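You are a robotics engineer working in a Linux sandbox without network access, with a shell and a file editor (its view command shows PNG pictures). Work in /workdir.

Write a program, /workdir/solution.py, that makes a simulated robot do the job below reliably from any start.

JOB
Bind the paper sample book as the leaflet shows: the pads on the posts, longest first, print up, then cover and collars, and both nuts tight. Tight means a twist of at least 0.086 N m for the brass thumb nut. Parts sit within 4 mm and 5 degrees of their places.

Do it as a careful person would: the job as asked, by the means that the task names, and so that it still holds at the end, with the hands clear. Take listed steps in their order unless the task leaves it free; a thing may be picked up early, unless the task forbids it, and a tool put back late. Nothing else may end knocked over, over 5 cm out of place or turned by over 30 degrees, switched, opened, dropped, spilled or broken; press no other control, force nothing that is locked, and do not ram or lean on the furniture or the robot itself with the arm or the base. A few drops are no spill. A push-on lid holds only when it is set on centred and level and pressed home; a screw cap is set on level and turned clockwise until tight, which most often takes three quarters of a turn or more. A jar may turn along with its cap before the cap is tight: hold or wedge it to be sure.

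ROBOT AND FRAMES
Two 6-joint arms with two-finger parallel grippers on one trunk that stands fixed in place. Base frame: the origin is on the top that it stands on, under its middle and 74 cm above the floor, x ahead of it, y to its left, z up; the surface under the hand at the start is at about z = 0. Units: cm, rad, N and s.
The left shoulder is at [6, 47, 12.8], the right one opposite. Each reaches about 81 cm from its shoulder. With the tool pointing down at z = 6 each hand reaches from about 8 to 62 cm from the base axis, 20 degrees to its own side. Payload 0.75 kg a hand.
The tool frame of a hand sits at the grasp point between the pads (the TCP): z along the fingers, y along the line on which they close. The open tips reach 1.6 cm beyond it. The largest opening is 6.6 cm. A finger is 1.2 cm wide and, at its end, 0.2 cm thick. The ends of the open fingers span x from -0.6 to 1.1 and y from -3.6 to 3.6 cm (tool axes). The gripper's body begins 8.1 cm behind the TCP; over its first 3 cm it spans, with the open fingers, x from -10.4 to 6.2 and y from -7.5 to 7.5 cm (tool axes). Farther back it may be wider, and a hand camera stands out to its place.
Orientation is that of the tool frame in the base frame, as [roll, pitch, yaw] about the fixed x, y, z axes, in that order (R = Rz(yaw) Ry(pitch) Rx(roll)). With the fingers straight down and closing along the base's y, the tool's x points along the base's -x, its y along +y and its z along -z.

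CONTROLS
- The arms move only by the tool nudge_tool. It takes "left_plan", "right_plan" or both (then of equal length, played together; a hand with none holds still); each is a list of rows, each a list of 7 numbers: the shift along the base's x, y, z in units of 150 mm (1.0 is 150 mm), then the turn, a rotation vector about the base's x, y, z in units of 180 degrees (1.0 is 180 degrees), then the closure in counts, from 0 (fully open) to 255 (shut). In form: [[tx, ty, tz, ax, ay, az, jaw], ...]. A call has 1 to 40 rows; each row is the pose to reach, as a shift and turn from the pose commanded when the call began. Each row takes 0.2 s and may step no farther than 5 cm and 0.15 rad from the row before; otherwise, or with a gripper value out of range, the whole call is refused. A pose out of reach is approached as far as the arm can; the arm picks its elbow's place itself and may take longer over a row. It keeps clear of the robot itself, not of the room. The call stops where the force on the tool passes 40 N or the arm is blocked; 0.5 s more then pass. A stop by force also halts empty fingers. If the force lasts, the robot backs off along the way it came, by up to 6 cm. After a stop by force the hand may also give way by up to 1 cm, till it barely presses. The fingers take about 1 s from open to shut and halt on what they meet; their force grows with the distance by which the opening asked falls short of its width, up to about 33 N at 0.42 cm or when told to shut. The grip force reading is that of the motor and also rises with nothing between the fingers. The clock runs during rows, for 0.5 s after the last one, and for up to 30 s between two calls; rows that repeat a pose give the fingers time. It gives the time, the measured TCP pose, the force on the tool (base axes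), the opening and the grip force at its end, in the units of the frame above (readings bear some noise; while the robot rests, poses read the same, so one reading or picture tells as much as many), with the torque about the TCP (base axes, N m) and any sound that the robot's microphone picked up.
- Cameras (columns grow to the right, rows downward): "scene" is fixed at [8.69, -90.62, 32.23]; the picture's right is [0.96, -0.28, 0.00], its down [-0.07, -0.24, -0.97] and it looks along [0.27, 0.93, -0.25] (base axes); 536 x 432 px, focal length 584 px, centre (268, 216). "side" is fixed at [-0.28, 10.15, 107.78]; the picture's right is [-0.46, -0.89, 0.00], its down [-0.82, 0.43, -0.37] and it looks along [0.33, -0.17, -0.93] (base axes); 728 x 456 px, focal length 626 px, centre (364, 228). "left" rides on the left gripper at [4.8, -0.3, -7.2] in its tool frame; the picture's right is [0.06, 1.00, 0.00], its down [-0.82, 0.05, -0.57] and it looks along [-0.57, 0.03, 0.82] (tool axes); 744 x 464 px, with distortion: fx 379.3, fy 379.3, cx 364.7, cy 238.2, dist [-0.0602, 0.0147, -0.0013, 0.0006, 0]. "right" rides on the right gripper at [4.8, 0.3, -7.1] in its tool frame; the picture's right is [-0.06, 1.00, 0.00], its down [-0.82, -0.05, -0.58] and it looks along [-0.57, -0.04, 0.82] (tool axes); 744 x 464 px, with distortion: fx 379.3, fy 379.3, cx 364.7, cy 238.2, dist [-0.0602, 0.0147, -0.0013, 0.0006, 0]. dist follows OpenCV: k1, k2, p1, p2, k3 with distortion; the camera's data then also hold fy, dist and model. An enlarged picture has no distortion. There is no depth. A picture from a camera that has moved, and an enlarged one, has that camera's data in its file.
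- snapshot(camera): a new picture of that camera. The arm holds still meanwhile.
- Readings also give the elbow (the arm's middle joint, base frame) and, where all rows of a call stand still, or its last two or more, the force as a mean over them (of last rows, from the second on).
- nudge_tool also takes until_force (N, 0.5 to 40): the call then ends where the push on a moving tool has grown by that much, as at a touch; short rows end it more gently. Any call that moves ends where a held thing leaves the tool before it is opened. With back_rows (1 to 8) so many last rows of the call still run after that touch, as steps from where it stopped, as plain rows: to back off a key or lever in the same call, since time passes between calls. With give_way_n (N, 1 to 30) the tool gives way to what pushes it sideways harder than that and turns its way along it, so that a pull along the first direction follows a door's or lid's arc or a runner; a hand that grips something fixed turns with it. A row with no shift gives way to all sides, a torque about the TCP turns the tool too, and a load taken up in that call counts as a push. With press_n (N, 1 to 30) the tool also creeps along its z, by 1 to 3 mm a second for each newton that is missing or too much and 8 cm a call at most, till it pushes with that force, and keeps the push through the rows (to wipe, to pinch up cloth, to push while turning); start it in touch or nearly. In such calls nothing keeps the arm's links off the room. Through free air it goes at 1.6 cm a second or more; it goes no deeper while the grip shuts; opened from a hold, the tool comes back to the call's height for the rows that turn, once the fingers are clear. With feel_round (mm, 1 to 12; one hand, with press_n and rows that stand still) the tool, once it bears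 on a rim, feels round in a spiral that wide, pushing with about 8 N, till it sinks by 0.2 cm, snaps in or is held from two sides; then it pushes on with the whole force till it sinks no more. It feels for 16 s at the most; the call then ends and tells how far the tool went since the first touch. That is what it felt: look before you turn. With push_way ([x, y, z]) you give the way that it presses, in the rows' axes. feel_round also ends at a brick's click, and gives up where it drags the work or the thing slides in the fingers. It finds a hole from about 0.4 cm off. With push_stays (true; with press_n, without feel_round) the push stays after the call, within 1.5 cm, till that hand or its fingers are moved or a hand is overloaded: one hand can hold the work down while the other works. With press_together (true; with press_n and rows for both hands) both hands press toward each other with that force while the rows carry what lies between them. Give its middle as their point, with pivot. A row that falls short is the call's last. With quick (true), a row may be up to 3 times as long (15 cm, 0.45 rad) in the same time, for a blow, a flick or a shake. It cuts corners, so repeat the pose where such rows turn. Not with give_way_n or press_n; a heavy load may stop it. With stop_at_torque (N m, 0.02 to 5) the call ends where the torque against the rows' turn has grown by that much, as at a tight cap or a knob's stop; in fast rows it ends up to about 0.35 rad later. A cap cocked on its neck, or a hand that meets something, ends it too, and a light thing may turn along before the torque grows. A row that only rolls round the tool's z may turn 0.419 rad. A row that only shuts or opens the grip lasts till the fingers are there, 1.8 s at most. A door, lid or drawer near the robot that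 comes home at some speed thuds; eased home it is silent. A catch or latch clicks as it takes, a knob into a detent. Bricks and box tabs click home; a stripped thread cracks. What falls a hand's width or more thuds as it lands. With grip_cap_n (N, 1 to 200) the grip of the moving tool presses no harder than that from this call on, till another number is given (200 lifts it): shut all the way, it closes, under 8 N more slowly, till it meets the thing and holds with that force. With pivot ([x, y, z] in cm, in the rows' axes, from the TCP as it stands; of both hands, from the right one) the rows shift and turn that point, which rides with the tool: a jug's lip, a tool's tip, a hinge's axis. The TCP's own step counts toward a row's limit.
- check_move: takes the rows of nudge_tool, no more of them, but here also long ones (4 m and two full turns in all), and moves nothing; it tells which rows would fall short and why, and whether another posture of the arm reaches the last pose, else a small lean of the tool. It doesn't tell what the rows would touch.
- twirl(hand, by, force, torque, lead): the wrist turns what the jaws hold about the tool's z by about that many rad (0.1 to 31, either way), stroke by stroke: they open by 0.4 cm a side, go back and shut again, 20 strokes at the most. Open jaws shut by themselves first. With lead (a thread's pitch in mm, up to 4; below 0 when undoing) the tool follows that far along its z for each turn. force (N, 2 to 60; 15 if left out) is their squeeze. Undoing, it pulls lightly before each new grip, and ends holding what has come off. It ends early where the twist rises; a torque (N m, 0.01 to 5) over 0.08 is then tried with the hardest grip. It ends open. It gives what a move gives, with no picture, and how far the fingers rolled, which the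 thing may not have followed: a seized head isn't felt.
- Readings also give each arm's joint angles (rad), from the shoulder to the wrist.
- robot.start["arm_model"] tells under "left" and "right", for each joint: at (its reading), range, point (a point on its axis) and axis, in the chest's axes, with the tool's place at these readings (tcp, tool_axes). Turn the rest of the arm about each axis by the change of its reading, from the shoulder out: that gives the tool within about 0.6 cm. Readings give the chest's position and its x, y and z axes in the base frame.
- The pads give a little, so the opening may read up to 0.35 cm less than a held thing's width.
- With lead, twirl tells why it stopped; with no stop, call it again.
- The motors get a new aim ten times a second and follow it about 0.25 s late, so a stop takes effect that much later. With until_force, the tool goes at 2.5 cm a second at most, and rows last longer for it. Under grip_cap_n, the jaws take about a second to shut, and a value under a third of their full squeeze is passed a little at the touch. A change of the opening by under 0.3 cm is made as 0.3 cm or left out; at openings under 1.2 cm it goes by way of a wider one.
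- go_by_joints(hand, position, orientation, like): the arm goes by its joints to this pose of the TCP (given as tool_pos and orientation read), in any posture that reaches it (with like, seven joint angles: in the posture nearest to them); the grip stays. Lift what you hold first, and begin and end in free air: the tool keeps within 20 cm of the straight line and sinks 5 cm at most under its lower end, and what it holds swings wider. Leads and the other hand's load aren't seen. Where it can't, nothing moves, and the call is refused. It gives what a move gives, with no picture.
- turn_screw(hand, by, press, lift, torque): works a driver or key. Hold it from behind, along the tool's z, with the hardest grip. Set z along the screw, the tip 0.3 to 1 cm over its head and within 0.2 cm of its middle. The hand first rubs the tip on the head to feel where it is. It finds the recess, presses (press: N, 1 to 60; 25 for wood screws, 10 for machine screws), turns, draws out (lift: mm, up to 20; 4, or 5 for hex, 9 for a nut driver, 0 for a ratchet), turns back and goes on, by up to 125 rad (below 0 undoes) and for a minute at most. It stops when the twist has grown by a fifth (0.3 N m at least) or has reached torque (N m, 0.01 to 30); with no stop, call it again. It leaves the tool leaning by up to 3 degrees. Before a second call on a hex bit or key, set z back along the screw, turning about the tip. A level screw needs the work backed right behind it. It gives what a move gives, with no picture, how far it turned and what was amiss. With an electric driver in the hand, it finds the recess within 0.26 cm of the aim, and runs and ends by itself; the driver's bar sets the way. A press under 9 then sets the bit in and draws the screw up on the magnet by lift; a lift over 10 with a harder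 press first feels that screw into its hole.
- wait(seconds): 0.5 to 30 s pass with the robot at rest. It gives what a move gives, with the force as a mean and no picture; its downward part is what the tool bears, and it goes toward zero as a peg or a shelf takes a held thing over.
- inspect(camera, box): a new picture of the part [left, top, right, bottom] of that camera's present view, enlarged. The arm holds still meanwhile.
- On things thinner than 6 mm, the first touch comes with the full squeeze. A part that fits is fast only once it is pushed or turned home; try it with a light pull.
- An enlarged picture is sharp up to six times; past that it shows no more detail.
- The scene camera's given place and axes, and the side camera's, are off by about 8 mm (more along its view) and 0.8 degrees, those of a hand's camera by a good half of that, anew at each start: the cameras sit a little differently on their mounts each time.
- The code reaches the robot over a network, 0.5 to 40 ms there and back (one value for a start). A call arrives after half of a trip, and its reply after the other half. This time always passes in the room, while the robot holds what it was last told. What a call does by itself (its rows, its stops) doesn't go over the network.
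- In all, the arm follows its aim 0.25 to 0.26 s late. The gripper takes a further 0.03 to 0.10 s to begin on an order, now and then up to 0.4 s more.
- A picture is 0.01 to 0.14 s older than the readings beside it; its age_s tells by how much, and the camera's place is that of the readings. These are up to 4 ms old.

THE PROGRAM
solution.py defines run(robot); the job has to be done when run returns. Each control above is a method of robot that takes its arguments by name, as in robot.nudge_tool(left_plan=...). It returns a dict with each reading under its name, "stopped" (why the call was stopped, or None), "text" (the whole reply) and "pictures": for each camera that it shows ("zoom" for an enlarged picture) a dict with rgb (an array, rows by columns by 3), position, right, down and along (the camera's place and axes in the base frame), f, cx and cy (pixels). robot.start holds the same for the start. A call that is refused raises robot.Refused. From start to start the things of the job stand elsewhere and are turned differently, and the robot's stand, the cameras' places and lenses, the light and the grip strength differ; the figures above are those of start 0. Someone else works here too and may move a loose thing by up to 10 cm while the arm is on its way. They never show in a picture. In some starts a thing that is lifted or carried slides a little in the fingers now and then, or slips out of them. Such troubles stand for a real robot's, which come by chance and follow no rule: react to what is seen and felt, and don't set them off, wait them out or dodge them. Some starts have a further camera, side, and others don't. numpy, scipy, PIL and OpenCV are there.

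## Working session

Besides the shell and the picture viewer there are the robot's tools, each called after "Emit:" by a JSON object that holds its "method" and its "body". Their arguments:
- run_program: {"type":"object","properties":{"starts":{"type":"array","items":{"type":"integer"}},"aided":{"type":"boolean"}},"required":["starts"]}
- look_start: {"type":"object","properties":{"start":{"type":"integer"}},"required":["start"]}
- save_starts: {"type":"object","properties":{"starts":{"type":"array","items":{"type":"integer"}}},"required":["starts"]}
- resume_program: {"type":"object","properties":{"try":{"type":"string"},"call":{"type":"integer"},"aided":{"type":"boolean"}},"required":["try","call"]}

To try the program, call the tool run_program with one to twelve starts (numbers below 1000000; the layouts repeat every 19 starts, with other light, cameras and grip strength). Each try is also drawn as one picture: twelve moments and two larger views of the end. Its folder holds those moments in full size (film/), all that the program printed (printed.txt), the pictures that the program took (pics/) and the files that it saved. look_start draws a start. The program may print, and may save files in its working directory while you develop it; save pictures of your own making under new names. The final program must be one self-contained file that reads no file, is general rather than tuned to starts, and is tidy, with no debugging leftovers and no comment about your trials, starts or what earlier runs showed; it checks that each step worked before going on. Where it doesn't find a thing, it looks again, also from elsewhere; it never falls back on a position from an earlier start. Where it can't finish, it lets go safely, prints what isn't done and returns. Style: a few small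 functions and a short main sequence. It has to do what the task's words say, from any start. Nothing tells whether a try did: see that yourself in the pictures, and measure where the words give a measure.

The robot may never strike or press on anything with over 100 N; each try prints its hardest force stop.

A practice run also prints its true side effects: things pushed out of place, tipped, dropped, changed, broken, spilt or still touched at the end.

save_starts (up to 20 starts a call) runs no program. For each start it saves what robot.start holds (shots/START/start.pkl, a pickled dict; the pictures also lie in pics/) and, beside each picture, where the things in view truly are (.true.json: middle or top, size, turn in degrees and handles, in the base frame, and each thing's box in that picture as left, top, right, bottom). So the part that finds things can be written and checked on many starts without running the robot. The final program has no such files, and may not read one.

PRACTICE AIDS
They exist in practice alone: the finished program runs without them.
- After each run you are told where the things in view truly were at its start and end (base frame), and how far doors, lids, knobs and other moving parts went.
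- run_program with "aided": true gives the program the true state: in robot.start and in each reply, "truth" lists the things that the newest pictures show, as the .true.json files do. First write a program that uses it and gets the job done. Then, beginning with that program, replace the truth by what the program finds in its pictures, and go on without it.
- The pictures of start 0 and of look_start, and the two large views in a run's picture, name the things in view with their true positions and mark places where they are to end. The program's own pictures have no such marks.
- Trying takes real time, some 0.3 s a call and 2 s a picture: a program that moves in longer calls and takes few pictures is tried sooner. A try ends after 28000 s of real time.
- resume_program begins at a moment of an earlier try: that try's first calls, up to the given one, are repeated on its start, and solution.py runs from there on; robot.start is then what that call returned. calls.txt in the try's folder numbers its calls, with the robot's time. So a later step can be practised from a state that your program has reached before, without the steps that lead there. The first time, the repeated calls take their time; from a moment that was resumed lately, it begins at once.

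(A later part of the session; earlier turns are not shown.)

```bash
cd /workdir && cat src/c_view.py src/d_things.py src/e_survey.py
```

```text
# ---------------------------------------------------------------- pictures

TONES = np.array([[1, 0, 1 / 3], [-1, -1, 1 / 3], [0, 1, 1 / 3]], np.float32)


def tones(rgb):
    """Red against green, blue against green, and brightness, all as logarithms."""
    return np.log(np.float32(rgb) + 1) @ TONES


def like(colour, spread=(0.1, 0.1, 0.25)):
    """A test, from 0 to 1, of how near tones are to a colour."""
    return lambda tone: np.exp(-0.5 * (((tone - np.float32(colour)) / np.float32(spread)) ** 2).sum(-1))


def glare(tone):
    """Brass that mirrors a lamp."""
    return ramp(tone[..., 1] + 1.5 * tone[..., 0], -0.04, -0.1)


def brass(tone):
    red, blue, _ = np.moveaxis(tone, -1, 0)
    return np.maximum(ramp(blue, -0.05, -0.3), glare(tone)) * ramp(red, 0.4, 0.25) * ramp(red, -0.3, -0.2)


def warmer(warmth):
    """A test for brass, whatever it mirrors, against a ground of a given warmth."""
    return lambda tone: np.maximum(ramp(tone[..., 0] - tone[..., 1] - warmth, 0.03, 0.18), glare(tone))


def steel(tone):
    red, blue, bright = np.moveaxis(tone, -1, 0)
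    return (ramp(blue - red + 0.4 * np.maximum(bright, 0), 0.08, 0.28) * ramp(bright, -0.6, -0.4)
            * ramp(blue, 0.03, 0.1) * ramp(red, -0.42, -0.32) * ramp(red, 0.08, 0.0))


def dark(tone):
    return ramp(tone[..., 2], -0.3, -0.65)


class View:
    """A picture of a hand's camera without distortion, with tones taken against the table's."""

    def __init__(self, arm, picture):
        self.arm, self.rgb = arm, picture["rgb"]
        self.f, self.centre = picture["f"], np.array([picture["cx"], picture["cy"]]) - 0.5
        self.matrix = np.array([[self.f, 0, self.centre[0]], [0, self.f, self.centre[1]], [0, 0, 1]])
        if "dist" in picture:
            self.rgb = cv2.undistort(self.rgb, self.matrix, np.array(picture["dist"]))
        self.tones = tones(cv2.GaussianBlur(self.rgb, (3, 3), 0))
        self.size = np.array(self.rgb.shape[1::-1])
        self.q = arm.solve(camera_pose(picture) @ inv(arm.mount), arm.q, arm.chain)
        self.opening = arm.opening
        self.place()

    def place(self):
        """Set the camera where the arm's present calibration puts it."""
        self.tool = self.arm.true(self.q)[0]
        self.camera = self.arm.camera(self.tool)
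        self.hidden = np.zeros(self.size[::-1], np.uint8)
        for side in (-1, 1):
            wedge = np.array([(0.9, -0.1, 1.65), (-0.35, -0.1, 1.65), (-1.6, -0.1, -6), (-1.6, 12, -6),
                              (2.0, 3.8, -4.2)]) + (0, self.opening / 2, 0)
            corners = self.pixels(apply(self.tool, wedge * (1, side, 1)))
            cv2.fillPoly(self.hidden, [np.int32(corners)], 1)

    def pixels(self, points):
        local = apply(inv(self.camera), points)
        return local[..., :2] / np.maximum(local[..., 2:], 0.1) * self.f + self.centre

    def ground(self, pixels, height):
        """Where the rays through pixels meet a level plane."""
        flat = (np.asarray(pixels, float) - self.centre) / self.f
        rays = np.concatenate([flat, np.ones_like(flat[..., :1])], -1) @ self.camera[:3, :3].T
        return self.camera[:3, 3] + rays * (height - self.camera[2, 3]) / np.minimum(rays[..., 2:], -0.01)

    def shows(self, pixels, margin=2, fingers=True):
        inside = ((pixels >= margin) & (pixels < self.size - 1 - margin)).all(-1)
        column, row = np.int32(np.clip(pixels, 0, self.size - 1)).T
        return inside & ~(fingers & (self.hidden[row, column].T > 0))

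    def sample(self, pixels):
        grid = np.float32(pixels).reshape(len(pixels), -1, 2)
        colours = cv2.remap(np.float32(self.rgb), grid, None, cv2.INTER_LINEAR, borderMode=cv2.BORDER_REPLICATE)
        return colours.reshape(*pixels.shape[:-1], 3)

    def tone(self, rgb=None):
        return (self.tones if rgb is None else tones(rgb)) - self.arm.table

    def colour(self, points):
        return np.median(self.tone(self.sample(self.pixels(points)[None]))[0], 0)

    def edges(self, points, tangents, inside, reach):
        """Search across an outline for the places where a colour ends."""
        pixels = self.pixels(points)
        along = self.pixels(points + 0.01 * tangents) - pixels
        along /= norm(along, axis=1)[:, None]
        across = along[:, ::-1] * (-1, 1)
        steps = np.arange(-reach - 2, reach + 2.1, 0.5)
        grid = pixels[:, None] + steps[:, None] * across[:, None]
        colours = self.sample(grid[:, :, None] + np.array([-1, 0, 1])[:, None] * along[:, None, None]).mean(2)
        member = inside(self.tone(colours))
        slope = cv2.GaussianBlur(norm(colours[:, 5:-3] - colours[:, 3:-5], axis=2), (5, 1), 1.0)
        score = np.sqrt(slope) * np.maximum(member[:, :-8] - member[:, 8:], 0)
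        rows, best = np.arange(len(points))[:, None], score.argmax(1)[:, None]
        near = np.clip(best + np.arange(-3, 4), 0, slope.shape[1] - 1)
        weights = np.maximum(slope[rows, near] - 0.6 * slope[rows, near].max(1)[:, None], 0) + 1e-6
        offsets = (weights * steps[4:-4][near]).sum(1) / weights.sum(1)
        return pixels + offsets[:, None] * across, across, score.max(1) > 0.5


def line(start, end, count):
    """Outline points with their tangents. Seen from the camera, the inside is on the left."""
    start, end = np.array(start, float), np.array(end, float)
    points = start + (np.arange(count)[:, None] + 0.5) / count * (end - start)
    return np.stack([points, np.tile((end - start) / norm(end - start), (count, 1))], 1)


def arc(centre, radius, first, last, count):
    angles = first + (np.arange(count) + 0.5) / count * (last - first)
    out = np.c_[np.cos(angles), np.sin(angles), 0 * angles]
    return np.stack([centre + radius * out, np.cross((0, 0, np.sign(last - first)), out)], 1)


def turned(profile):
    """Points on a body that is round about z, from its radii and heights."""
    return np.vstack([arc((0, 0, z), radius, 0, 2 * np.pi, 60)[:, 0] for radius, z in profile])


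def rectangle(back, front, half, long=24, short=12):
    corners = [(back, -half, 0), (front, -half, 0), (front, half, 0), (back, half, 0), (back, -half, 0)]
    return np.vstack([line(a, b, n) for a, b, n in zip(corners, corners[1:], (long, short) * 2)])


def silhouette(eye, points, count=60):
    """The outline of the hull of points near the origin, as an eye sees it."""
    back = eye / norm(eye)
    right = np.cross((0.6, 0.8, 0), back)
    flat = points @ np.array([right, np.cross(back, right)]).T / ((eye - points) @ back)[:, None]
    hull = cv2.convexHull(np.float32(1000 * flat), returnPoints=False)[:, 0]
    hull = np.r_[hull, hull[0]]
    way = np.r_[0, np.cumsum(norm(np.diff(flat[hull], axis=0), axis=1))]
    index, part = np.divmod(np.interp((np.arange(count) + 0.5) / count * way[-1], way, np.arange(len(way))), 1)
    start, end = points[hull[np.int32(index)]], points[hull[np.int32(index) + 1]]
    return np.stack([start + part[:, None] * (end - start), (end - start) / norm(end - start, axis=1)[:, None]], 1)


class Fit:
    """The pose at which a thing's outlines lie on a picture's edges.

    parts(eye) lists outlines and the colour test of their inside, for a camera at eye in the
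    thing's frame. spread is the doubt in the guess, shifts then turns, in base axes.
    """

    def __init__(self, view, parts, guess, spread, reach=(10, 6, 3, 2), fingers=True):
        self.view, self.pose = view, guess
        prior = np.diag(np.array(spread, float) ** -2)
        for width in reach:
            found = []
            for outline, inside in parts(apply(inv(self.pose), view.camera[:3, 3])):
                points, tangents = apply(self.pose, outline[:, 0]), outline[:, 1] @ self.pose[:3, :3].T
                shown = view.shows(view.pixels(points), 3, fingers)
                found.append((outline[:, 0], shown, *view.edges(points, tangents, inside, width)))
            local, shown, pixels, across, sharp = (np.concatenate(column) for column in zip(*found))
            for scale in width * np.array([0.7, 0.5, 0.3, 0.25]):
                points = apply(self.pose, local)
                miss = ((view.pixels(points) - pixels) * across).sum(1)
                slopes = np.stack([((view.pixels(points + 1e-3 * axis) - pixels) * across).sum(1) - miss
                                   for axis in np.eye(3)], 1) * 1e3
                slopes = np.hstack([slopes, np.cross(points - self.pose[:3, 3], slopes)])
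                weighted = slopes.T * (shown & sharp) / (1 + (miss / scale) ** 2) ** 2
                self.information = weighted @ slopes
                pull = weighted @ miss + prior @ gap(guess, self.pose)
                self.pose = moved(self.pose, -np.linalg.solve(self.information + prior, pull))
        self.relative = inv(view.camera) @ self.pose
        self.points, self.miss = local, miss
        self.shown, self.hits = shown, shown & sharp & (abs(miss) < 1.2 * max(1, view.f / 800))
        self.share = self.hits.sum() / max(shown.sum(), 1)


# ---------------------------------------------------------------- the things of the job

# name: length, thickness and tone, in the leaflet's order
SHEETS = {"black pad": (20.0, 0.6, (-0.20, 0.31, -0.68)), "purple pad": (18.5, 0.6, (0.20, 0.70, -0.22)),
          "blue pad": (17.0, 0.6, (-0.51, 0.60, -0.22)), "teal pad": (15.5, 0.6, (-0.87, 0.18, -0.19)),
          "green pad": (14.0, 0.6, (-0.62, -0.22, -0.23)), "yellow pad": (12.5, 0.6, (0.03, -0.53, 0.07)),
          "orange pad": (11.0, 0.6, (0.35, -0.29, -0.09)), "red pad": (9.5, 0.6, (0.67, 0.20, -0.24)),
          "pink pad": (8.0, 0.6, (0.16, 0.24, 0.17)), "cover": (6.5, 0.5, (0.25, 0.01, -0.41))}
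STACK = np.cumsum([sheet[1] for sheet in SHEETS.values()])
HALF_WIDTH, HOLE_END, HOLE_RADIUS, POST_Y = 2.8, 1.19, 0.32, 1.8
BOARD_TOP, POST_HEIGHT = 1.0, 7.3
PLATE = (-22.56, 3.43, 4.99)
REST_TOP = 1.4
HOLES, NEAR_END = slice(24), slice(48, 60)          # among a sheet's outline points


def finger_parts(opening):
    corners = np.array([(-0.47, 0, 0.5), (-0.3, 0, 1.6), (0.77, 0, 1.6), (0.96, 0.68, 0.4)]) + (0, opening / 2, 0)
    sides = (corners[::-1], corners * (1, -1, 1))
    outline = np.vstack([line(side[k], side[k + 1], 16)[2:-2] for side in sides for k in range(3)])
    return lambda eye: [(outline, dark)]


def sheet_parts(name, inside):
    """The holes and the rim. The far end is left out where its face blurs it."""
    tail = HOLE_END - SHEETS[name][0]
    holes = [arc((0, side * POST_Y, 0), HOLE_RADIUS, 2 * np.pi, 0, 12) for side in (-1, 1)]
    outline = np.vstack([*holes, rectangle(tail, HOLE_END, HALF_WIDTH)])
    return lambda eye: [(outline[:-12] if eye[0] < tail and norm(eye) < 22 else outline, inside)]


def post_outline(eye, y, length):
    """The sides and the tapered tip of so much of a post's upper end."""
    top = np.array([0, y, POST_HEIGHT])
    outline = silhouette(eye - top, turned([(0.15, 0), (0.247, -0.16), (0.247, -length)]), 44)
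    return outline[outline[:, 0, 2] > 0.01 - length] + [top, (0, 0, 0)]


def board_parts(eye):
    return [(rectangle(*PLATE), steel)] + [(post_outline(eye, y, 6.5), brass) for y in (-POST_Y, POST_Y)]


def calibrate_lens(arm, views):
    """Learn how the camera sits on its mount from the fingertips' outline."""
    arm.table = np.median(np.vstack([tones(view.rgb[5:150:3, ::3]).reshape(-1, 3) for view in views]), 0)
    fits = [Fit(view, finger_parts(view.opening), view.tool, [0.5] * 3 + [0.008] * 3, (40, 25, 10, 5, 3, 2), False)
            for view in views]
    best = max(fits, key=lambda fit: fit.share)
    arm.lens = inv(best.pose) @ best.view.tool @ arm.lens
    for view in views:
        view.place()
    return best.share > 0.85


def blobs(mask, smallest):
    mask = cv2.morphologyEx(np.uint8(mask), cv2.MORPH_OPEN, np.ones((3, 3), np.uint8))
    outlines = cv2.findContours(mask, cv2.RETR_EXTERNAL, cv2.CHAIN_APPROX_NONE)[0]
    return [outline[:, 0] for outline in outlines if cv2.contourArea(outline) >= smallest]


def box(points, yaw):
    """The level frame, length and width of the least box round points, facing roughly along yaw."""
    middle, (length, width), angle = cv2.minAreaRect(np.float32(points[:, :2]))
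    angle = np.radians(angle)
    if width > length:
        length, width, angle = width, length, angle + np.pi / 2
    return level(*middle, points[0, 2], angle + np.pi * (np.cos(angle - yaw) < 0)), length, width


def colour_within(view, outline):
    mask = cv2.fillPoly(np.zeros_like(view.hidden), [outline], 1)
    return np.median(view.tone(view.rgb[mask > 0]), 0)


def find_sheet(view, name, yaw=0.0, top=REST_TOP + 0.6, lean=0.05):
    """The best fit of a pad or the cover in a picture. Its holes are expected along yaw."""
    length, _, colour = SHEETS[name]
    fits = []
    for outline in blobs((like(colour, (0.06, 0.08, 0.2))(view.tone()) > 0.15) & (view.hidden == 0), 150):
        frame, long, wide = box(view.ground(outline, top), yaw)
        parts = sheet_parts(name, like(colour_within(view, outline), (0.08, 0.08, 0.15)))
        for quarter, along, across in ((0, long, wide), (2, long, wide), (1, wide, long), (3, wide, long)):
            if 0.55 * length < along < 1.2 * length + 1 and 4.3 < across < 7.5 and frame[0, 3] < 60:
                guess = frame @ level(0, 0, 0, quarter * np.pi / 2) @ pose((along / 2 - HOLE_END, 0, 0))
                fit = Fit(view, parts, guess, [2, 2, 2, lean, lean, 0.1])
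                if fit.share > 0.55 and fit.hits[HOLES].sum() > 7 and fit.hits.sum() > 45:
                    fits.append((fit.hits.sum() + 5 * np.cos(heading(fit.pose) - yaw), fit))
    return max(fits, key=lambda entry: entry[0])[1] if fits else None


def find_board(view):
    """The best fit of the plate that holds the back board with its posts."""
    fits = []
    for outline in blobs((steel(view.tone()) > 0.5) & (view.hidden == 0), 1000):
        frame, long, wide = box(view.ground(outline, BOARD_TOP), 0)
        if 17 < long < 29 and 8 < wide < 12.5:
            for end in (long / 2 - PLATE[1], -long / 2 - PLATE[0]):
                fit = Fit(view, board_parts, frame @ pose((end, 0, 0)), [2, 2, 2, 0.05, 0.05, 0.1], (16, 12, 8, 5, 3, 2))
                if fit.share > 0.6 and fit.hits[72:].sum() > 20 and fit.hits[:72].sum() > 35:
                    fits.append(fit)
    return max(fits, key=lambda fit: fit.hits.sum()) if fits else None


def calibrate_joints(arms, marks):
    """Adjust the arms' errors till all fits of a thing agree and show it level at its height.

    marks lists name, height and fit. Returns each thing's pose.
    """
    places = {name: np.array([*fit.pose[:2, 3], heading(fit.pose)]) for name, _, fit in marks}
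    doubt = np.r_[np.tile([0.01, 0.015, 0.015, 0.06, 0.03, 0.08, 0.01, 0.01, 0.008, 0.008, 0.008], len(arms)),
                  np.full(3 * len(places), 100)]
    for patience in (1e5, 1e3, 100, 30, 10, 10, 10):
        normal = np.diag(doubt ** -2)
        pull = normal @ np.concatenate([arm.errors for arm in arms] + [np.zeros(3 * len(places))])
        for name, height, fit in marks:
            arm, (x, y, yaw) = fit.view.arm, places[name]
            tool, joints = arm.true(fit.view.q)
            seen = arm.camera(tool) @ fit.relative
            lens = np.vstack([np.cross(tool[:3, :3].T, -TIP * tool[:3, 2]).T, tool[:3, :3]])
            twists = np.hstack([joints, joints[:, 1:3] * joints[2, 1:3] / 50, lens])
            twists[:3] += np.cross(twists[3:].T, seen[:3, 3] - tool[:3, 3]).T
            slopes = np.zeros((6, len(doubt)))
            slopes[:, 11 * arms.index(arm):][:, :11] = twists
            slopes[[0, 1, 5], 11 * len(arms) + 3 * list(places).index(name) + np.arange(3)] = -1
            miss = gap(level(x, y, height, yaw), seen)
            weight = inv(inv(fit.information + 1e-3 * np.eye(6)) + np.diag([0.03] * 3 + [0.002] * 3) ** 2)
            weight /= 1 + miss @ weight @ miss / patience
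            normal += slopes.T @ weight @ slopes
            pull += slopes.T @ weight @ miss
        step = -np.linalg.solve(normal, pull)
        for arm, part in zip(arms, step[:11 * len(arms)].reshape(-1, 11)):
            arm.errors += part
        for place, part in zip(places.values(), step[11 * len(arms):].reshape(-1, 3)):
            place += part
    return {name: level(*places[name][:2], height, places[name][2]) for name, height, _ in marks}



# ---------------------------------------------------------------- the table

CELL = 0.25
GRID = np.dstack(np.meshgrid(np.arange(-10, 75, CELL), np.arange(-75, 75, CELL), indexing="ij"))
TURNS = np.radians(np.arange(-180, 180, 15))


def mosaic(views, height, measure=lambda tone: tone):
    """What pictures show at each cell of a level plane, 0 where none does. Near ones count most, burnt-out ones least."""
    points = np.dstack([GRID, np.full(GRID.shape[:2], height)])
    total, weights = 0, 1e-9
    for view in views:
        pixels = view.pixels(points)
        colours, nearness = view.sample(pixels), 30 / norm(points - view.camera[:3, 3], axis=2)
        weight = np.atleast_3d(view.shows(pixels, 6) * nearness ** 8 * np.where(colours.max(2) > 250, 1e-3, 1))
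        total, weights = total + weight * np.atleast_3d(measure(view.tone(colours))), weights + weight
    return np.squeeze(total / weights)


def cells(points):
    index = np.int32(np.round((points[..., :2] - GRID[0, 0]) / CELL))
    return tuple(np.moveaxis(np.clip(index, 0, np.array(GRID.shape[:2]) - 1), -1, 0))


def footprint(frame, back, front, half):
    x, y = np.moveaxis((GRID - frame[:2, 3]) @ frame[:2, :2], -1, 0)
    return (back < x) & (x < front) & (abs(y) < half)


def hand_points(opening):
    """Points on the fingers and under the gripper's rail, camera and bracket, in the tool's frame."""
    fingers = [(x * (0.6 + 0.3 * up) + 0.2, side * (opening / 2 + out * (0.25 + 0.5 * up)), TIP - up)
               for x in (-1, 1) for side in (-1, 1) for out in (0, 1) for up in (0, 0.6, 1.2, 2.4, 4, 6)]
    rail = [(x, y, -8.1) for x in (-3, -1, 1, 3) for y in np.linspace(-7.5, 7.5, 8)]
    camera = [(x, y, -6.8) for x in (4, 6.2) for y in (-1.5, 0, 1.5)]
    bracket = [(x, y, -8.5) for x in (-10.4, -8.5, -6.5, -4.5) for y in (-3, -1, 1, 3)]
    return np.array(fingers + rail + camera + bracket)


class Table:
    """Where the table is taken up, and how high."""

    def __init__(self, views, board, bases):
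        red, blue, _ = np.moveaxis(cv2.GaussianBlur(mosaic(views, 0.3), (0, 0), 1), -1, 0)
        self.taken = (red - blue > 0.09) | (red - blue < -0.13) | (abs(red + 0.4 * blue) > 0.06) | (red == 0)
        solid = cv2.morphologyEx(np.uint8(self.taken & (GRID[..., 0] > 50)), cv2.MORPH_CLOSE, np.ones((5, 5)))
        behind = np.maximum.accumulate(cv2.morphologyEx(solid, cv2.MORPH_OPEN, np.ones((36, 36))), 0)
        self.board, self.tall = board, 3.0 * behind + 1.75 * CELL * np.cumsum(behind, 0)
        for centre, radius, height in [((0, 0), 5, 5), ((0, 0), 3, 20)] + [(base[:2], 7.5, 20) for base in bases]:
            self.tall[norm(GRID - centre, axis=2) < radius] = height
        self.tall[footprint(board, -1, 1, POST_Y + 1)] = BOARD_TOP + POST_HEIGHT + 0.5
        self.taken |= (self.tall > 0) | (GRID[..., 0] < 0) | footprint(board, *PLATE)

    def pile_up(self, height):
        """Add the stack, as far as it has grown."""
        for (length, _, _), top in zip(SHEETS.values(), STACK[STACK < height]):
            under = footprint(self.board, HOLE_END - length, HOLE_END, HALF_WIDTH)
            self.tall = np.maximum(self.tall, under * (BOARD_TOP + top))
        self.near = cv2.dilate(self.tall, np.ones((7, 7)))

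    def room(self, part=None):
        """How far each cell is from the nearest thing, but for a given part."""
        free = np.uint8(~self.taken)
        if part:
            outline = cv2.convexHull(np.transpose(cells(apply(part.place, part.points))[::-1]))
            cv2.polylines(cv2.fillPoly(free, [outline], 1), [outline], True, 1, 5)
        return CELL * cv2.distanceTransform(free * (self.tall == 0), cv2.DIST_L2, 5)

    def risk(self, tools, opening, room):
        """How near poses of the hand come to things. Infinite where they meet a tall one."""
        points = spread(tools, hand_points(opening))
        index, z = cells(points), points[..., 2]
        crowded = (ramp(room[index], 1.0, 0) * ramp(z, 2.6, 1.4)).sum(-1) / 8
        grazing = ((self.near[index] > 0) & (self.near[index] + 0.5 > z)).sum(-1)
        return np.where((self.tall[index] > np.maximum(z + 0.2, 0)).any(-1), np.inf, crowded + 3 * np.sqrt(grazing))

    def clear_height(self, tools, points):
        """The height at which the tool, with these points on it, passes over everything on its way."""
        places = spread(tools, points)
        return (np.maximum(self.near[cells(places)], 2.2) + 1.6 - places[..., 2] + tools[:, 2:3, 3]).max()


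# ---------------------------------------------------------------- survey

# where the left hand's camera looks from: x, y, z, yaw and tilt in degrees
LOOKOUTS = [(29, 47, 37, 0, -14), (28, 24, 40, 0, 6), (30, 24, 40, 0, -22), (19, 26, 39, 0, -24), (18, 36, 31, 20, 0),
            (20, 8, 30, -30, -5), (16, 22, 32, -80, -8)]
SHIFTS = np.outer([0, 1, -1], [-1, 2, -2, 6, 0])


def lookout(arm, x, y, z, yaw, tilt):
    side = np.sign(arm.points[0, 1])
    arm.move(level(x, side * y, z, np.radians(side * yaw)) @ pointing(np.radians(tilt)) @ pose(-arm.mount[:3, 3]))
    return arm.look()


def park(arm):
    home = level(27, 0.85 * arm.points[0, 1], 25) @ pointing()
    if arm.tool[2, 3] < 12:
        arm.move(raised(arm.tool, 13 - arm.tool[2, 3]))
    if norm(gap(arm.tool, home)) > 3:
        arm.move(home)


def look_round(arms, shift):
    views = []
    for arm in arms:
        park(arm)
    for arm in arms:
        views += [lookout(arm, *place + shift) for place in LOOKOUTS]
        park(arm)
    return views


def sightings(views):
    marks = []
    for view in views:
        marks += [(name, REST_TOP + SHEETS[name][1], find_sheet(view, name)) for name in SHEETS]
        marks.append(("board", BOARD_TOP, find_board(view)))
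    return [mark for mark in marks if mark[2] and mark[2].share > 0.7]


def survey(arms):
    """Look over the table and calibrate both arms on what lies there. Returns places and pictures."""
    views = []
    for shift in SHIFTS:
        views += look_round(arms, shift)
        sighted = [calibrate_lens(arm, [view for view in views if view.arm is arm]) for arm in arms]
        for _ in range(2):
            places = calibrate_joints(arms, sightings(views))
            for view in views:
                view.place()
        if all(sighted) and "board" in places:
            break
    check("board" in places, "the back board is nowhere to be seen")
    return places, views
```

```bash
cd /workdir && cat src/f_parts.py src/g_plan.py; cat mk.sh; cat dev/trace.py; cat dev/calls.py
```

```text
# ---------------------------------------------------------------- the parts

TILTS = np.radians([0, 12, 24, -12, -24])


def pinch(tilt, depth):
    """A grasp about the origin in which the lowest corner of the fingertips is so far below it."""
    across = max(1.2 * np.sin(tilt), 0)
    corner = max((0.95 - across) * np.sin(tilt), -0.4 * np.sin(tilt))
    return pose((0, 0, corner - depth)) @ pointing(tilt) @ pose((-across, 0, -TIP))


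def search_widths(view, guess, widths):
    """Widths in cm as pixels at a thing's distance."""
    return np.int32(np.maximum(view.f / norm(guess[:3, 3] - view.camera[:3, 3]) * np.array(widths), 3))


def locate(part, view, guess, held=False):
    """The fit of a part at a guess, or else the best one near it."""
    fits = []
    for x, y in [(0, 0), (1, 0), (-1, 0), (0, 1), (0, -1), (1, 1), (1, -1), (-1, 1), (-1, -1)]:
        fit = part.fit(view, pose(np.array([x, y, 0]) * (0.35 if part.is_round else 1)) @ guess, held)
        if fit and fit.share > 0.75:
            return fit
        fits += [fit] if fit else []
    return max(fits, key=lambda fit: fit.share, default=None)


class Sheet:
    """A pad or the cover. It is gripped by its long edges, just behind the holes."""

    width, jaw, zoom, entry, upright, is_round = 2 * HALF_WIDTH, OPEN, 1, 0.35, True, False

    def __init__(self, name, seats):
        self.name, self.seats, self.place, self.seat = name, seats, None, None
        self.length, self.foot, self.colour = SHEETS[name]
        self.top = (HOLE_END - self.length / 2, 0, 0)
        self.points = np.array([(x, y, -self.foot) for x in HOLE_END - np.linspace(0, self.length, 13)
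                                for y in (-HALF_WIDTH, 0, HALF_WIDTH)])

    def alike(self, frames):
        return np.array(frames)

    def ways(self):
        """The tool's pose on the part as it is taken and as it is left, and whether that suits the posts."""
        stands = [level(-2, 0, 0), level(-2, 0, 0, np.pi), level(HOLE_END + 1.5 - self.length, 0, 0)]
        grasps = [(stand @ pinch(tilt, self.foot + 0.05), stand is stands[0]) for stand in stands for tilt in TILTS]
        return [(grasp, grasp, suits) for grasp, suits in grasps]

    def stand_off(self, eye):
        """How far off its way onto the posts it lets an eye, given in its frame, see their tips."""
        return np.array([-HOLE_END - 3 * (HOLE_END - eye[0]) / eye[2], 0, 0.8])

    def find(self, bench, sure=False):
        if sure:
            return bench.places.pop(self.name, None)
        fits = [fit for fit in (find_sheet(view, self.name) for view in bench.views) if fit]
        return max(fits, key=lambda fit: fit.hits.sum() * fit.share).pose if fits else None

    def fit(self, view, guess, held=False):
        colour = view.colour(apply(guess, [(x, y, 0) for x in np.linspace(-2, 0.5, 6) for y in np.linspace(-1, 1, 6)]))
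        fit = Fit(view, sheet_parts(self.name, like(colour, (0.1, 0.1, 0.2))), guess, [1, 1, 1, 0.04, 0.08, 0.1],
                  search_widths(view, guess, [0.8, 0.4, 0.2, 0.1, 0.05, 0]), not held)
        pinned = fit.hits[NEAR_END].sum() + fit.hits[HOLES].sum() > 12
        middle = view.tone(view.sample(view.pixels(apply(fit.pose, self.points[4:-3:3] * (1, 1, 0)))[None]))
        known = held or like(self.colour, (0.09, 0.1, 0.5))(middle).max() > 0.1
        return fit if known and pinned and fit.share > 0.6 else None

    def examine(self, view):
        return find_sheet(view, self.name, heading(self.place))


class Round:
    """A collar or a nut. Its frame is level and lies at its middle."""

    width, jaw, zoom, upright, is_round = 1.5, 150, 3, True, True

    def __init__(self, seats):
        self.seats, self.place, self.seat, self.top = seats, None, None, (0, 0, self.foot)
        self.points = arc((0, 0, -self.foot), 0.75, 0, 2 * np.pi, 8)[:, 0]

    def alike(self, frames):
        return np.array([frame @ level(0, 0, 0, yaw) for frame in frames for yaw in TURNS])

    def stand_off(self, eye):
        return np.array([1, 0, 1.8])

    @classmethod
    def peaks(cls, views):
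        """Score, x and y of the spots of this part's metal that stand by themselves, the best first."""
        x, y = CELL * np.mgrid[-8:9, -8:9]
        masks = [np.hypot(x, y) < 0.7] + [(abs(np.hypot(x, y) - cls.halo) < 0.25) & (np.cos(np.arctan2(y, x) - way) > 0.9)
                                          for way in TURNS[::3]]
        metal = mosaic(views, 1.5 * cls.foot, cls.metal)
        middle, *around = (cv2.filter2D(metal, -1, mask / mask.sum()) for mask in masks)
        score = middle - np.sort(around, 0)[-2]
        tops = (score == cv2.dilate(score, np.ones((7, 7)))) & (score > 0.3) & (abs(GRID[..., 1]) < 66) & (GRID[..., 0] > 0)
        return sorted(np.c_[score[tops], GRID[tops]].tolist(), reverse=True)

    def find(self, bench, sure=False):
        leads = bench.leads[type(self)]
        if leads and leads[0][0] > 0.58 * sure:
            bench.tried.append(leads.pop(0)[1:])
            return level(*bench.tried[-1], self.foot)

    def fit_outline(self, view, parts, guess, held, yaw=0, fingers=True):
        lean = 0.03 if held else 1e-3
        return Fit(view, parts, guess, [0.5, 0.5, 0.5, lean, lean, yaw + 1e-3],
                   search_widths(view, guess, [0.4, 0.25, 0.15, 0.08, 0.04, 0]), fingers)

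    def examine(self, view, fit_at=None):
        for _, x, y in self.peaks([view])[:3]:
            fit = (fit_at or self.fit)(view, level(x, y, self.foot, heading(self.place)))
            if fit:
                return fit


class Collar(Round):
    name, foot, entry, halo, metal = "collar", 0.3, 0.35, 1.25, staticmethod(steel)

    def ways(self):
        return [(pinch(tilt, self.foot), pinch(tilt, self.foot), True) for tilt in TILTS]

    def fit(self, view, guess, held=False):
        ring = np.vstack([arc(self.top, 0.75, 0, 2 * np.pi, 48), arc(self.top, 0.28, 2 * np.pi, 0, 24)])
        inside = like(view.colour(apply(guess, arc(self.top, 0.5, 0, 2 * np.pi, 24)[:, 0])), (0.05, 0.06, 0.2))
        fit = self.fit_outline(view, lambda eye: [(ring, inside)], guess, held, 0, not held)
        return fit if fit.share > 0.6 - 0.15 * held and fit.hits[:48].sum() > 20 else None

    classify = fit


class Nut(Round):
    """Lying on its side, its open end points along its frame's x."""

    name, foot, entry, halo, metal = "nut", 0.6, 0.13, 1.55, staticmethod(brass)
    HULL = turned([(0.685, 0.6), (0.765, 0.52), (0.765, -0.35), (0.715, -0.4), (0.575, -0.6)])
    tipped = 0      # quarter turns from upright

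    @property
    def upright(self):
        return self.tipped == 0

    def ways(self):
        if self.upright:
            return [(pinch(tilt, self.foot), pinch(tilt, self.foot), tilt == 0) for tilt in TILTS]
        forward, back = (pointing(tilt) @ pose((-0.35, 0, 0.3 - TIP)) for tilt in np.radians([40, -30]))
        return [(forward, back, False), (level(0, 0, 0, np.pi) @ back, forward, False)]

    def fit(self, view, guess, held=False):
        points = self.HULL @ turn((0, self.tipped * np.pi / 2, 0))
        around = view.colour(apply(guess, silhouette(apply(inv(guess), view.camera[:3, 3]), 1.4 * points)[:, 0]))
        inside = warmer(max(around[0] - around[1], -0.02))
        fit = self.fit_outline(view, lambda eye: [(silhouette(eye, points), inside)], guess, held, 0.3 * (self.tipped == 1))
        return fit if fit.share > 0.55 else None

    def alike(self, frames):
        return np.array(frames) if self.tipped == 1 else super().alike(frames)

    def classify(self, view, guess):
        """Tell from above how the nut lies: by its outline, and by whether its top is smooth or shows the bore."""
        trials = []
        for self.tipped, yaw in [(0, 0), (2, 0)] + [(1, yaw) for yaw in TURNS[::2]]:
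            fit = self.fit(view, guess @ level(0, 0, 0, yaw))
            trials += [(fit.share, self.tipped, fit)] if fit and fit.share > 0.8 else []
        _, self.tipped, fit = max(trials, key=lambda trial: trial[0], default=(0, 0, None))
        if fit and self.tipped != 1:
            face = np.dstack([*np.mgrid[-16:17, -16:17] / 40, np.full((33, 33), self.foot)])
            bright = view.tone(view.sample(view.pixels(apply(fit.pose, face))))[..., 2]
            self.tipped = 2 * ((cv2.GaussianBlur(bright, (0, 0), 1) - cv2.GaussianBlur(bright, (0, 0), 3)).std() > 0.013)
        return fit


# ---------------------------------------------------------------- planning

class Bench:
    """The arms, and what they have seen of the table."""

    def __init__(self, arms):
        self.arms = arms
        self.places, views = survey(arms)
        self.board, self.height, self.rounds = self.places["board"], 0, 0
        self.bare, self.shifts = [-POST_Y, POST_Y], [0, 1.5, -1.5, 0.8]
        self.leads, self.tried = {Collar: [], Nut: []}, []
        for arm in arms:
            arm.board = self.board
        self.take(views)

    def take(self, views):
        self.views = views
        self.table = Table(views, self.board, [arm.points[0] for arm in self.arms])
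        self.table.pile_up(self.height)
        for kind, old in self.leads.items():
            new = [[score - 0.25 * sum(dist(place, other) < 1.5 for other in self.tried), *place]
                   for score, *place in kind.peaks(views) if self.table.near[cells(np.array(place))] == 0]
            old[:] = sorted(new + [lead for lead in old if all(dist(lead[1:], other[1:]) > 1.5 for other in new)], reverse=True)

    def look_again(self):
        """Look over the table anew, each time from other places."""
        self.rounds += 1
        self.take(look_round(self.arms, SHIFTS[self.rounds % len(SHIFTS)]))

    def easiest(self, tools, cost):
        """The arm, and the one of these poses of its tool, that cost least."""
        costs = np.array([cost(arm) for arm in self.arms]).reshape(len(self.arms), -1)
        check(np.isfinite(costs.min()), "no hand can get at it")
        arm, tool = np.unravel_index(costs.argmin(), costs.shape)
        return self.arms[arm], tools.reshape(-1, 4, 4)[tool]


def effort(table, arm, tools, opening, room):
    """The cost of poses of the tool down at the table."""
    return arm.strain(raised(tools, 1.6)) + 2 * norm(tools[..., :2, 2], axis=-1) + table.risk(tools, opening, room)


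def free_spots(table, part):
    """Poses of a part on the bare table, by place and yaw, and how cramped they are."""
    room = table.room()
    places = [level(x, y, part.foot) for x in range(8, 48) for y in range(-36, 37)
              if room[cells(np.array([x, y]))] > 2 and (x + y) % 2 == 0 and (abs(y) < 12 or x % 4 == y % 4 == 0)]
    spots = np.array(places)[:, None] @ np.array([level(0, 0, 0, yaw) for yaw in TURNS])
    least = room[cells(spread(spots, part.points))].min(-1)
    return spots, np.where(least > 0.8, 2 * ramp(least, 3 + part.is_round, 0.8), np.inf)


def plan(bench, part):
    """Choose an arm, a grasp and where the part goes: to a seat, or else to a spot on its way there.

    Returns the arm, the part's frame, the grasps for taking and leaving it, the target and whether
    that is a seat, or None if no hand gets round the part.
    """
    table, ways = bench.table, [(arm, *way) for arm in bench.arms for way in part.ways()]
    sources, targets = part.alike([part.place]), bench.board @ part.alike(part.seats)
    room, opening = table.room(part), part.width + 1.2
    taking = np.array([effort(table, arm, sources @ first, opening, room) + (0 if suits or part.is_round else 4)
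                       for arm, first, _, suits in ways])
    over = raised(targets, POST_HEIGHT + BOARD_TOP + part.foot + 0.4 - targets[0, 2, 3])
    leaving = np.array([arm.strain(over @ last) + heading(targets) ** 2 + (0 if suits else np.inf)
                        for arm, _, last, suits in ways])
    direct = (taking.min(1) + leaving.min(1)).min() < taking.min() + 5
    if not direct:
        (targets, cramped), room = free_spots(table, part), table.room()
        useful = np.isfinite(leaving.min(1)) | (taking.min(1) < taking.min() + 2)
        there = np.array([effort(table, arm, targets @ last, opening, room) if use else cramped + np.inf
                          for (arm, _, last, _), use in zip(ways, useful)])
        if part.upright:
            onward = (there + leaving.min(1)[:, None, None]).min(0)
            onward = onward.min(1, keepdims=True) if part.is_round else onward
        else:
            onward = np.roll(there, len(TURNS) // 2, 2)
        leaving, targets = (there + onward + cramped).reshape(len(ways), -1), targets.reshape(-1, 4, 4)
    total = taking.min(1) + leaving.min(1)
    best = total.argmin()
    if np.isfinite(total[best]):
        arm, first, last, _ = ways[best]
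        return arm, sources[taking[best].argmin()], first, last, targets[leaving[best].argmin()], direct
#!/bin/bash
cd /workdir; cat src/*.py dev/devlog.py dev/trace.py "$@" > solution.py; python -m pyflakes solution.py 2>/dev/null | head; python -c "import solution"

import functools, os
T0=[None]
def fmt(g): return '%s %s'%((g[:3]*10).round(1),np.degrees(g[3:]).round(1))
TRACE=[]
def say(*a):
    TRACE.append('[%d] '%(T0[0].n if T0[0] else 0)+' '.join(str(x) for x in a))
FITS=[]
def dump(name,v,fits):
    FITS.append(dict(n=T0[0].n,name=name,side=v.arm.side,errors=v.arm.errors.copy(),lens=v.arm.lens,table=v.arm.table,guess=[f.guess for f in fits],pose=[f.pose for f in fits]))
    im=v.rgb[...,::-1].copy()
    for f in fits:
        for p,h,s in zip(v.pixels(apply(f.pose,f.points)),f.hits,f.shown):
            if s: cv2.circle(im,tuple(np.int32(np.clip(p,-999,9999)*16)),18,(0,255,0) if h else (0,0,255),-1,cv2.LINE_AA,4)
    cv2.imwrite('d%04d_%s.jpg'%(T0[0].n,name.replace(' ','')),im)
LAST=[None]
_fit=Fit.__init__
def fit_init(s,view,parts,guess,*a,**k):
    _fit(s,view,parts,guess,*a,**k);s.guess=guess;LAST[0]=s
Fit.__init__=fit_init
def wrap(owner,name,after):
    f=owner[name] if isinstance(owner,dict) else getattr(owner,name)
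    @functools.wraps(f)
    def g(*a,**k):
        try: r=f(*a,**k)
        except Mishap as e:
            after(e,*a,**k);raise
        after(r,*a,**k);return r
    if isinstance(owner,dict): owner[name]=g
    else: setattr(owner,name,g)
def fitnote(tag,ok,part_name):
    f=LAST[0];say(' ',tag,'ok' if ok else 'BAD','%.2f'%f.share,fmt(gap(f.guess,f.pose)),'at',f.pose[:3,3].round(2));dump(part_name+'_'+tag,f.view,[f])
def located(r,part,view,guess,held=False):
    if r: LAST[0]=r
    LAST[0].guess=guess;fitnote('held' if held else 'fit',r is not None,part.name)
wrap(globals(),'locate',located)
def ex(r,part,view,*a):
    if r: LAST[0]=r;fitnote('examine%d'%getattr(part,'tipped',0),True,part.name)
    else: say('  examine none');dump(part.name+'_none',view,[])
wrap(Round,'examine',ex)
G=globals()
wrap(G,'find_posts',lambda r,*a:fitnote('posts',r is not None,'post'))
def planned(r,bench,part):
    if r is None or isinstance(r,Mishap): return say('PLAN FAIL',part.name,part.place[:3,3].round(1))
    arm,src,f,l,tg,direct=r
    say('PLAN',part.name,arm.side,'from',src[:3,3].round(1),np.degrees(heading(src)).round(),'tilt',np.degrees(np.arccos(-f[2,2])).round(),'to',tg[:3,3].round(1),np.degrees(heading(tg)).round(),direct)
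wrap(G,'plan',planned)
wrap(Arm,'settle',lambda r,a,goal:say('  settle',fmt(gap(goal,a.tool@a.held))))
wrap(Arm,'press',lambda r,a,goal:say('  press',fmt(gap(goal,a.tool)),a.reply[a.side+'_wrist_force']))
wrap(Arm,'sink',lambda r,a,h:say('  sink %.2f'%((a.tool@a.held)[2,3]-h),a.tool[:3,3].round(2),a.reply[a.side+'_wrist_force']))
wrap(Arm,'hover',lambda r,a,g,h:say('  hover',fmt(gap(g,a.tool))))
wrap(G,'drag',lambda r,b,p:say('DRAG',r))
wrap(Arm,'grip',lambda r,a,j:say('  grip',j,a.opening,a.tool[:3,3].round(2)) if j==SHUT else None)
wrap(Arm,'twist',lambda r,a:say('  twist',r if isinstance(r,Mishap) else round(r,3),'q5 %.2f'%a.q[5]))
wrap(Arm,'roll',lambda r,a,x,**k:say('  roll',a.q[5].round(2),a.tool[:3,3].round(2),a.reply[a.side+'_wrist_force'],a.reply[a.side+'_moment'],'STOP'*bool(a.reply['stopped'])))
_survey=survey
def survey(arms):
    T0[0].note('pic',what='survey');r=_survey(arms)
    T0[0].note('cal',cal=[(a.errors.copy(),a.lens) for a in arms],places=dict(r[0]));T0[0].note('pic',what='work');return r
_fetch=fetch
def fetch(bench,part):
    if part.place is None and (SEEN[-1:] and KEPT[0]!=len(SEEN) or part.is_round and getattr(part,'new',True)) and KEPT[1]<14:
        KEPT[0]=len(SEEN);KEPT[1]+=1;keep(T0[0],bench=bench,seats=list(part.seats),name=part.name)
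    part.new=False
    return _fetch(bench,part)
KEPT=[0,0]
MOVES=[]
wrap(Arm,'move',lambda r,a,goal,*x,**k:MOVES.append((T0[0].n,*gap(goal,a.tool),goal[2,3])))
_print=print
SEEN=[]
def print(*a):
    say('PRINT',*a);t=' '.join(a)[:75];SEEN.append(t)
    if SEEN.count(t)<=2: _print('[%d]'%T0[0].n,t)
    if SEEN[-6:]==[t]*6: raise SystemError('stuck')
def keep(robot,**state):
    state['arms']=[{k:v for k,v in a.__dict__.items() if k not in('robot','reply')} for a in state['bench'].arms]
    b=state.pop('bench');state['bench']=dict(board=b.board,places=b.places,rounds=b.rounds,tried=b.tried,leads={k.name:v for k,v in b.leads.items()},shifts=b.shifts,bare=b.bare,height=b.height,table=b.table.__dict__)
    state['views']=[]
    state['bench']['table']={k:np.float32(v) if k in('tall','near') else v for k,v in state['bench']['table'].items()}
    pickle.dump(state,open('state_%04d.pkl'%robot.n,'wb'));say('STATE',robot.n)
def restore(robot,path):
    st=pickle.load(open(path,'rb'));b=Bench.__new__(Bench);b.__dict__.update(st['bench']);b.table=Table.__new__(Table);b.table.__dict__.update(st['bench']['table'])
    b.arms=[];b.leads={K:b.leads[K.name] for K in (Collar,Nut)}
    for d in st['arms']:
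        a=Arm.__new__(Arm);a.__dict__.update(d);a.robot=robot;a.slack=0*a.slack;a.take(robot.start);b.arms.append(a)
    b.views=[]
    for i,d in st['views']:
        v=View.__new__(View);v.__dict__.update(d);v.arm=b.arms[i];v.tones=tones(cv2.GaussianBlur(v.rgb,(3,3),0));b.views.append(v)
    return b,st
_run=globals().get('run')
def run(robot):
    robot=T0[0]=Log(robot)
    try: (globals().get('main') or _run)(robot)
    except SystemError: _print('stuck')
    finally:
        robot.save();np.save('moves.npy',MOVES);pickle.dump(FITS,open('fits.pkl','wb'));open('trace.txt','w').write('\n'.join(TRACE)+'\n')
import pickle,sys,numpy as np
run,side,a,b=sys.argv[1],sys.argv[2],int(sys.argv[3]),int(sys.argv[4])
for e in pickle.load(open(run+'/log.pkl','rb')):
    r=e['rep']
    if a<=e['n']<=b and e['name']!='note':
        p=e['args'].get(side+'_plan')
        s='' if p is None else '%2d rows %s'%(len(p),(np.array(p[-1][:6])*[15,15,15,180,180,180]).round(1))
        print(e['n'],e['name'][:5],s,r.get(side+'_tool_pos'),r.get(side+'_wrist_force'),r.get(side+'_opening'),np.round(r.get(side+'_joint angles',[]),2) if len(sys.argv)>5 else '',(r.get('stopped') or '')[:50])
```

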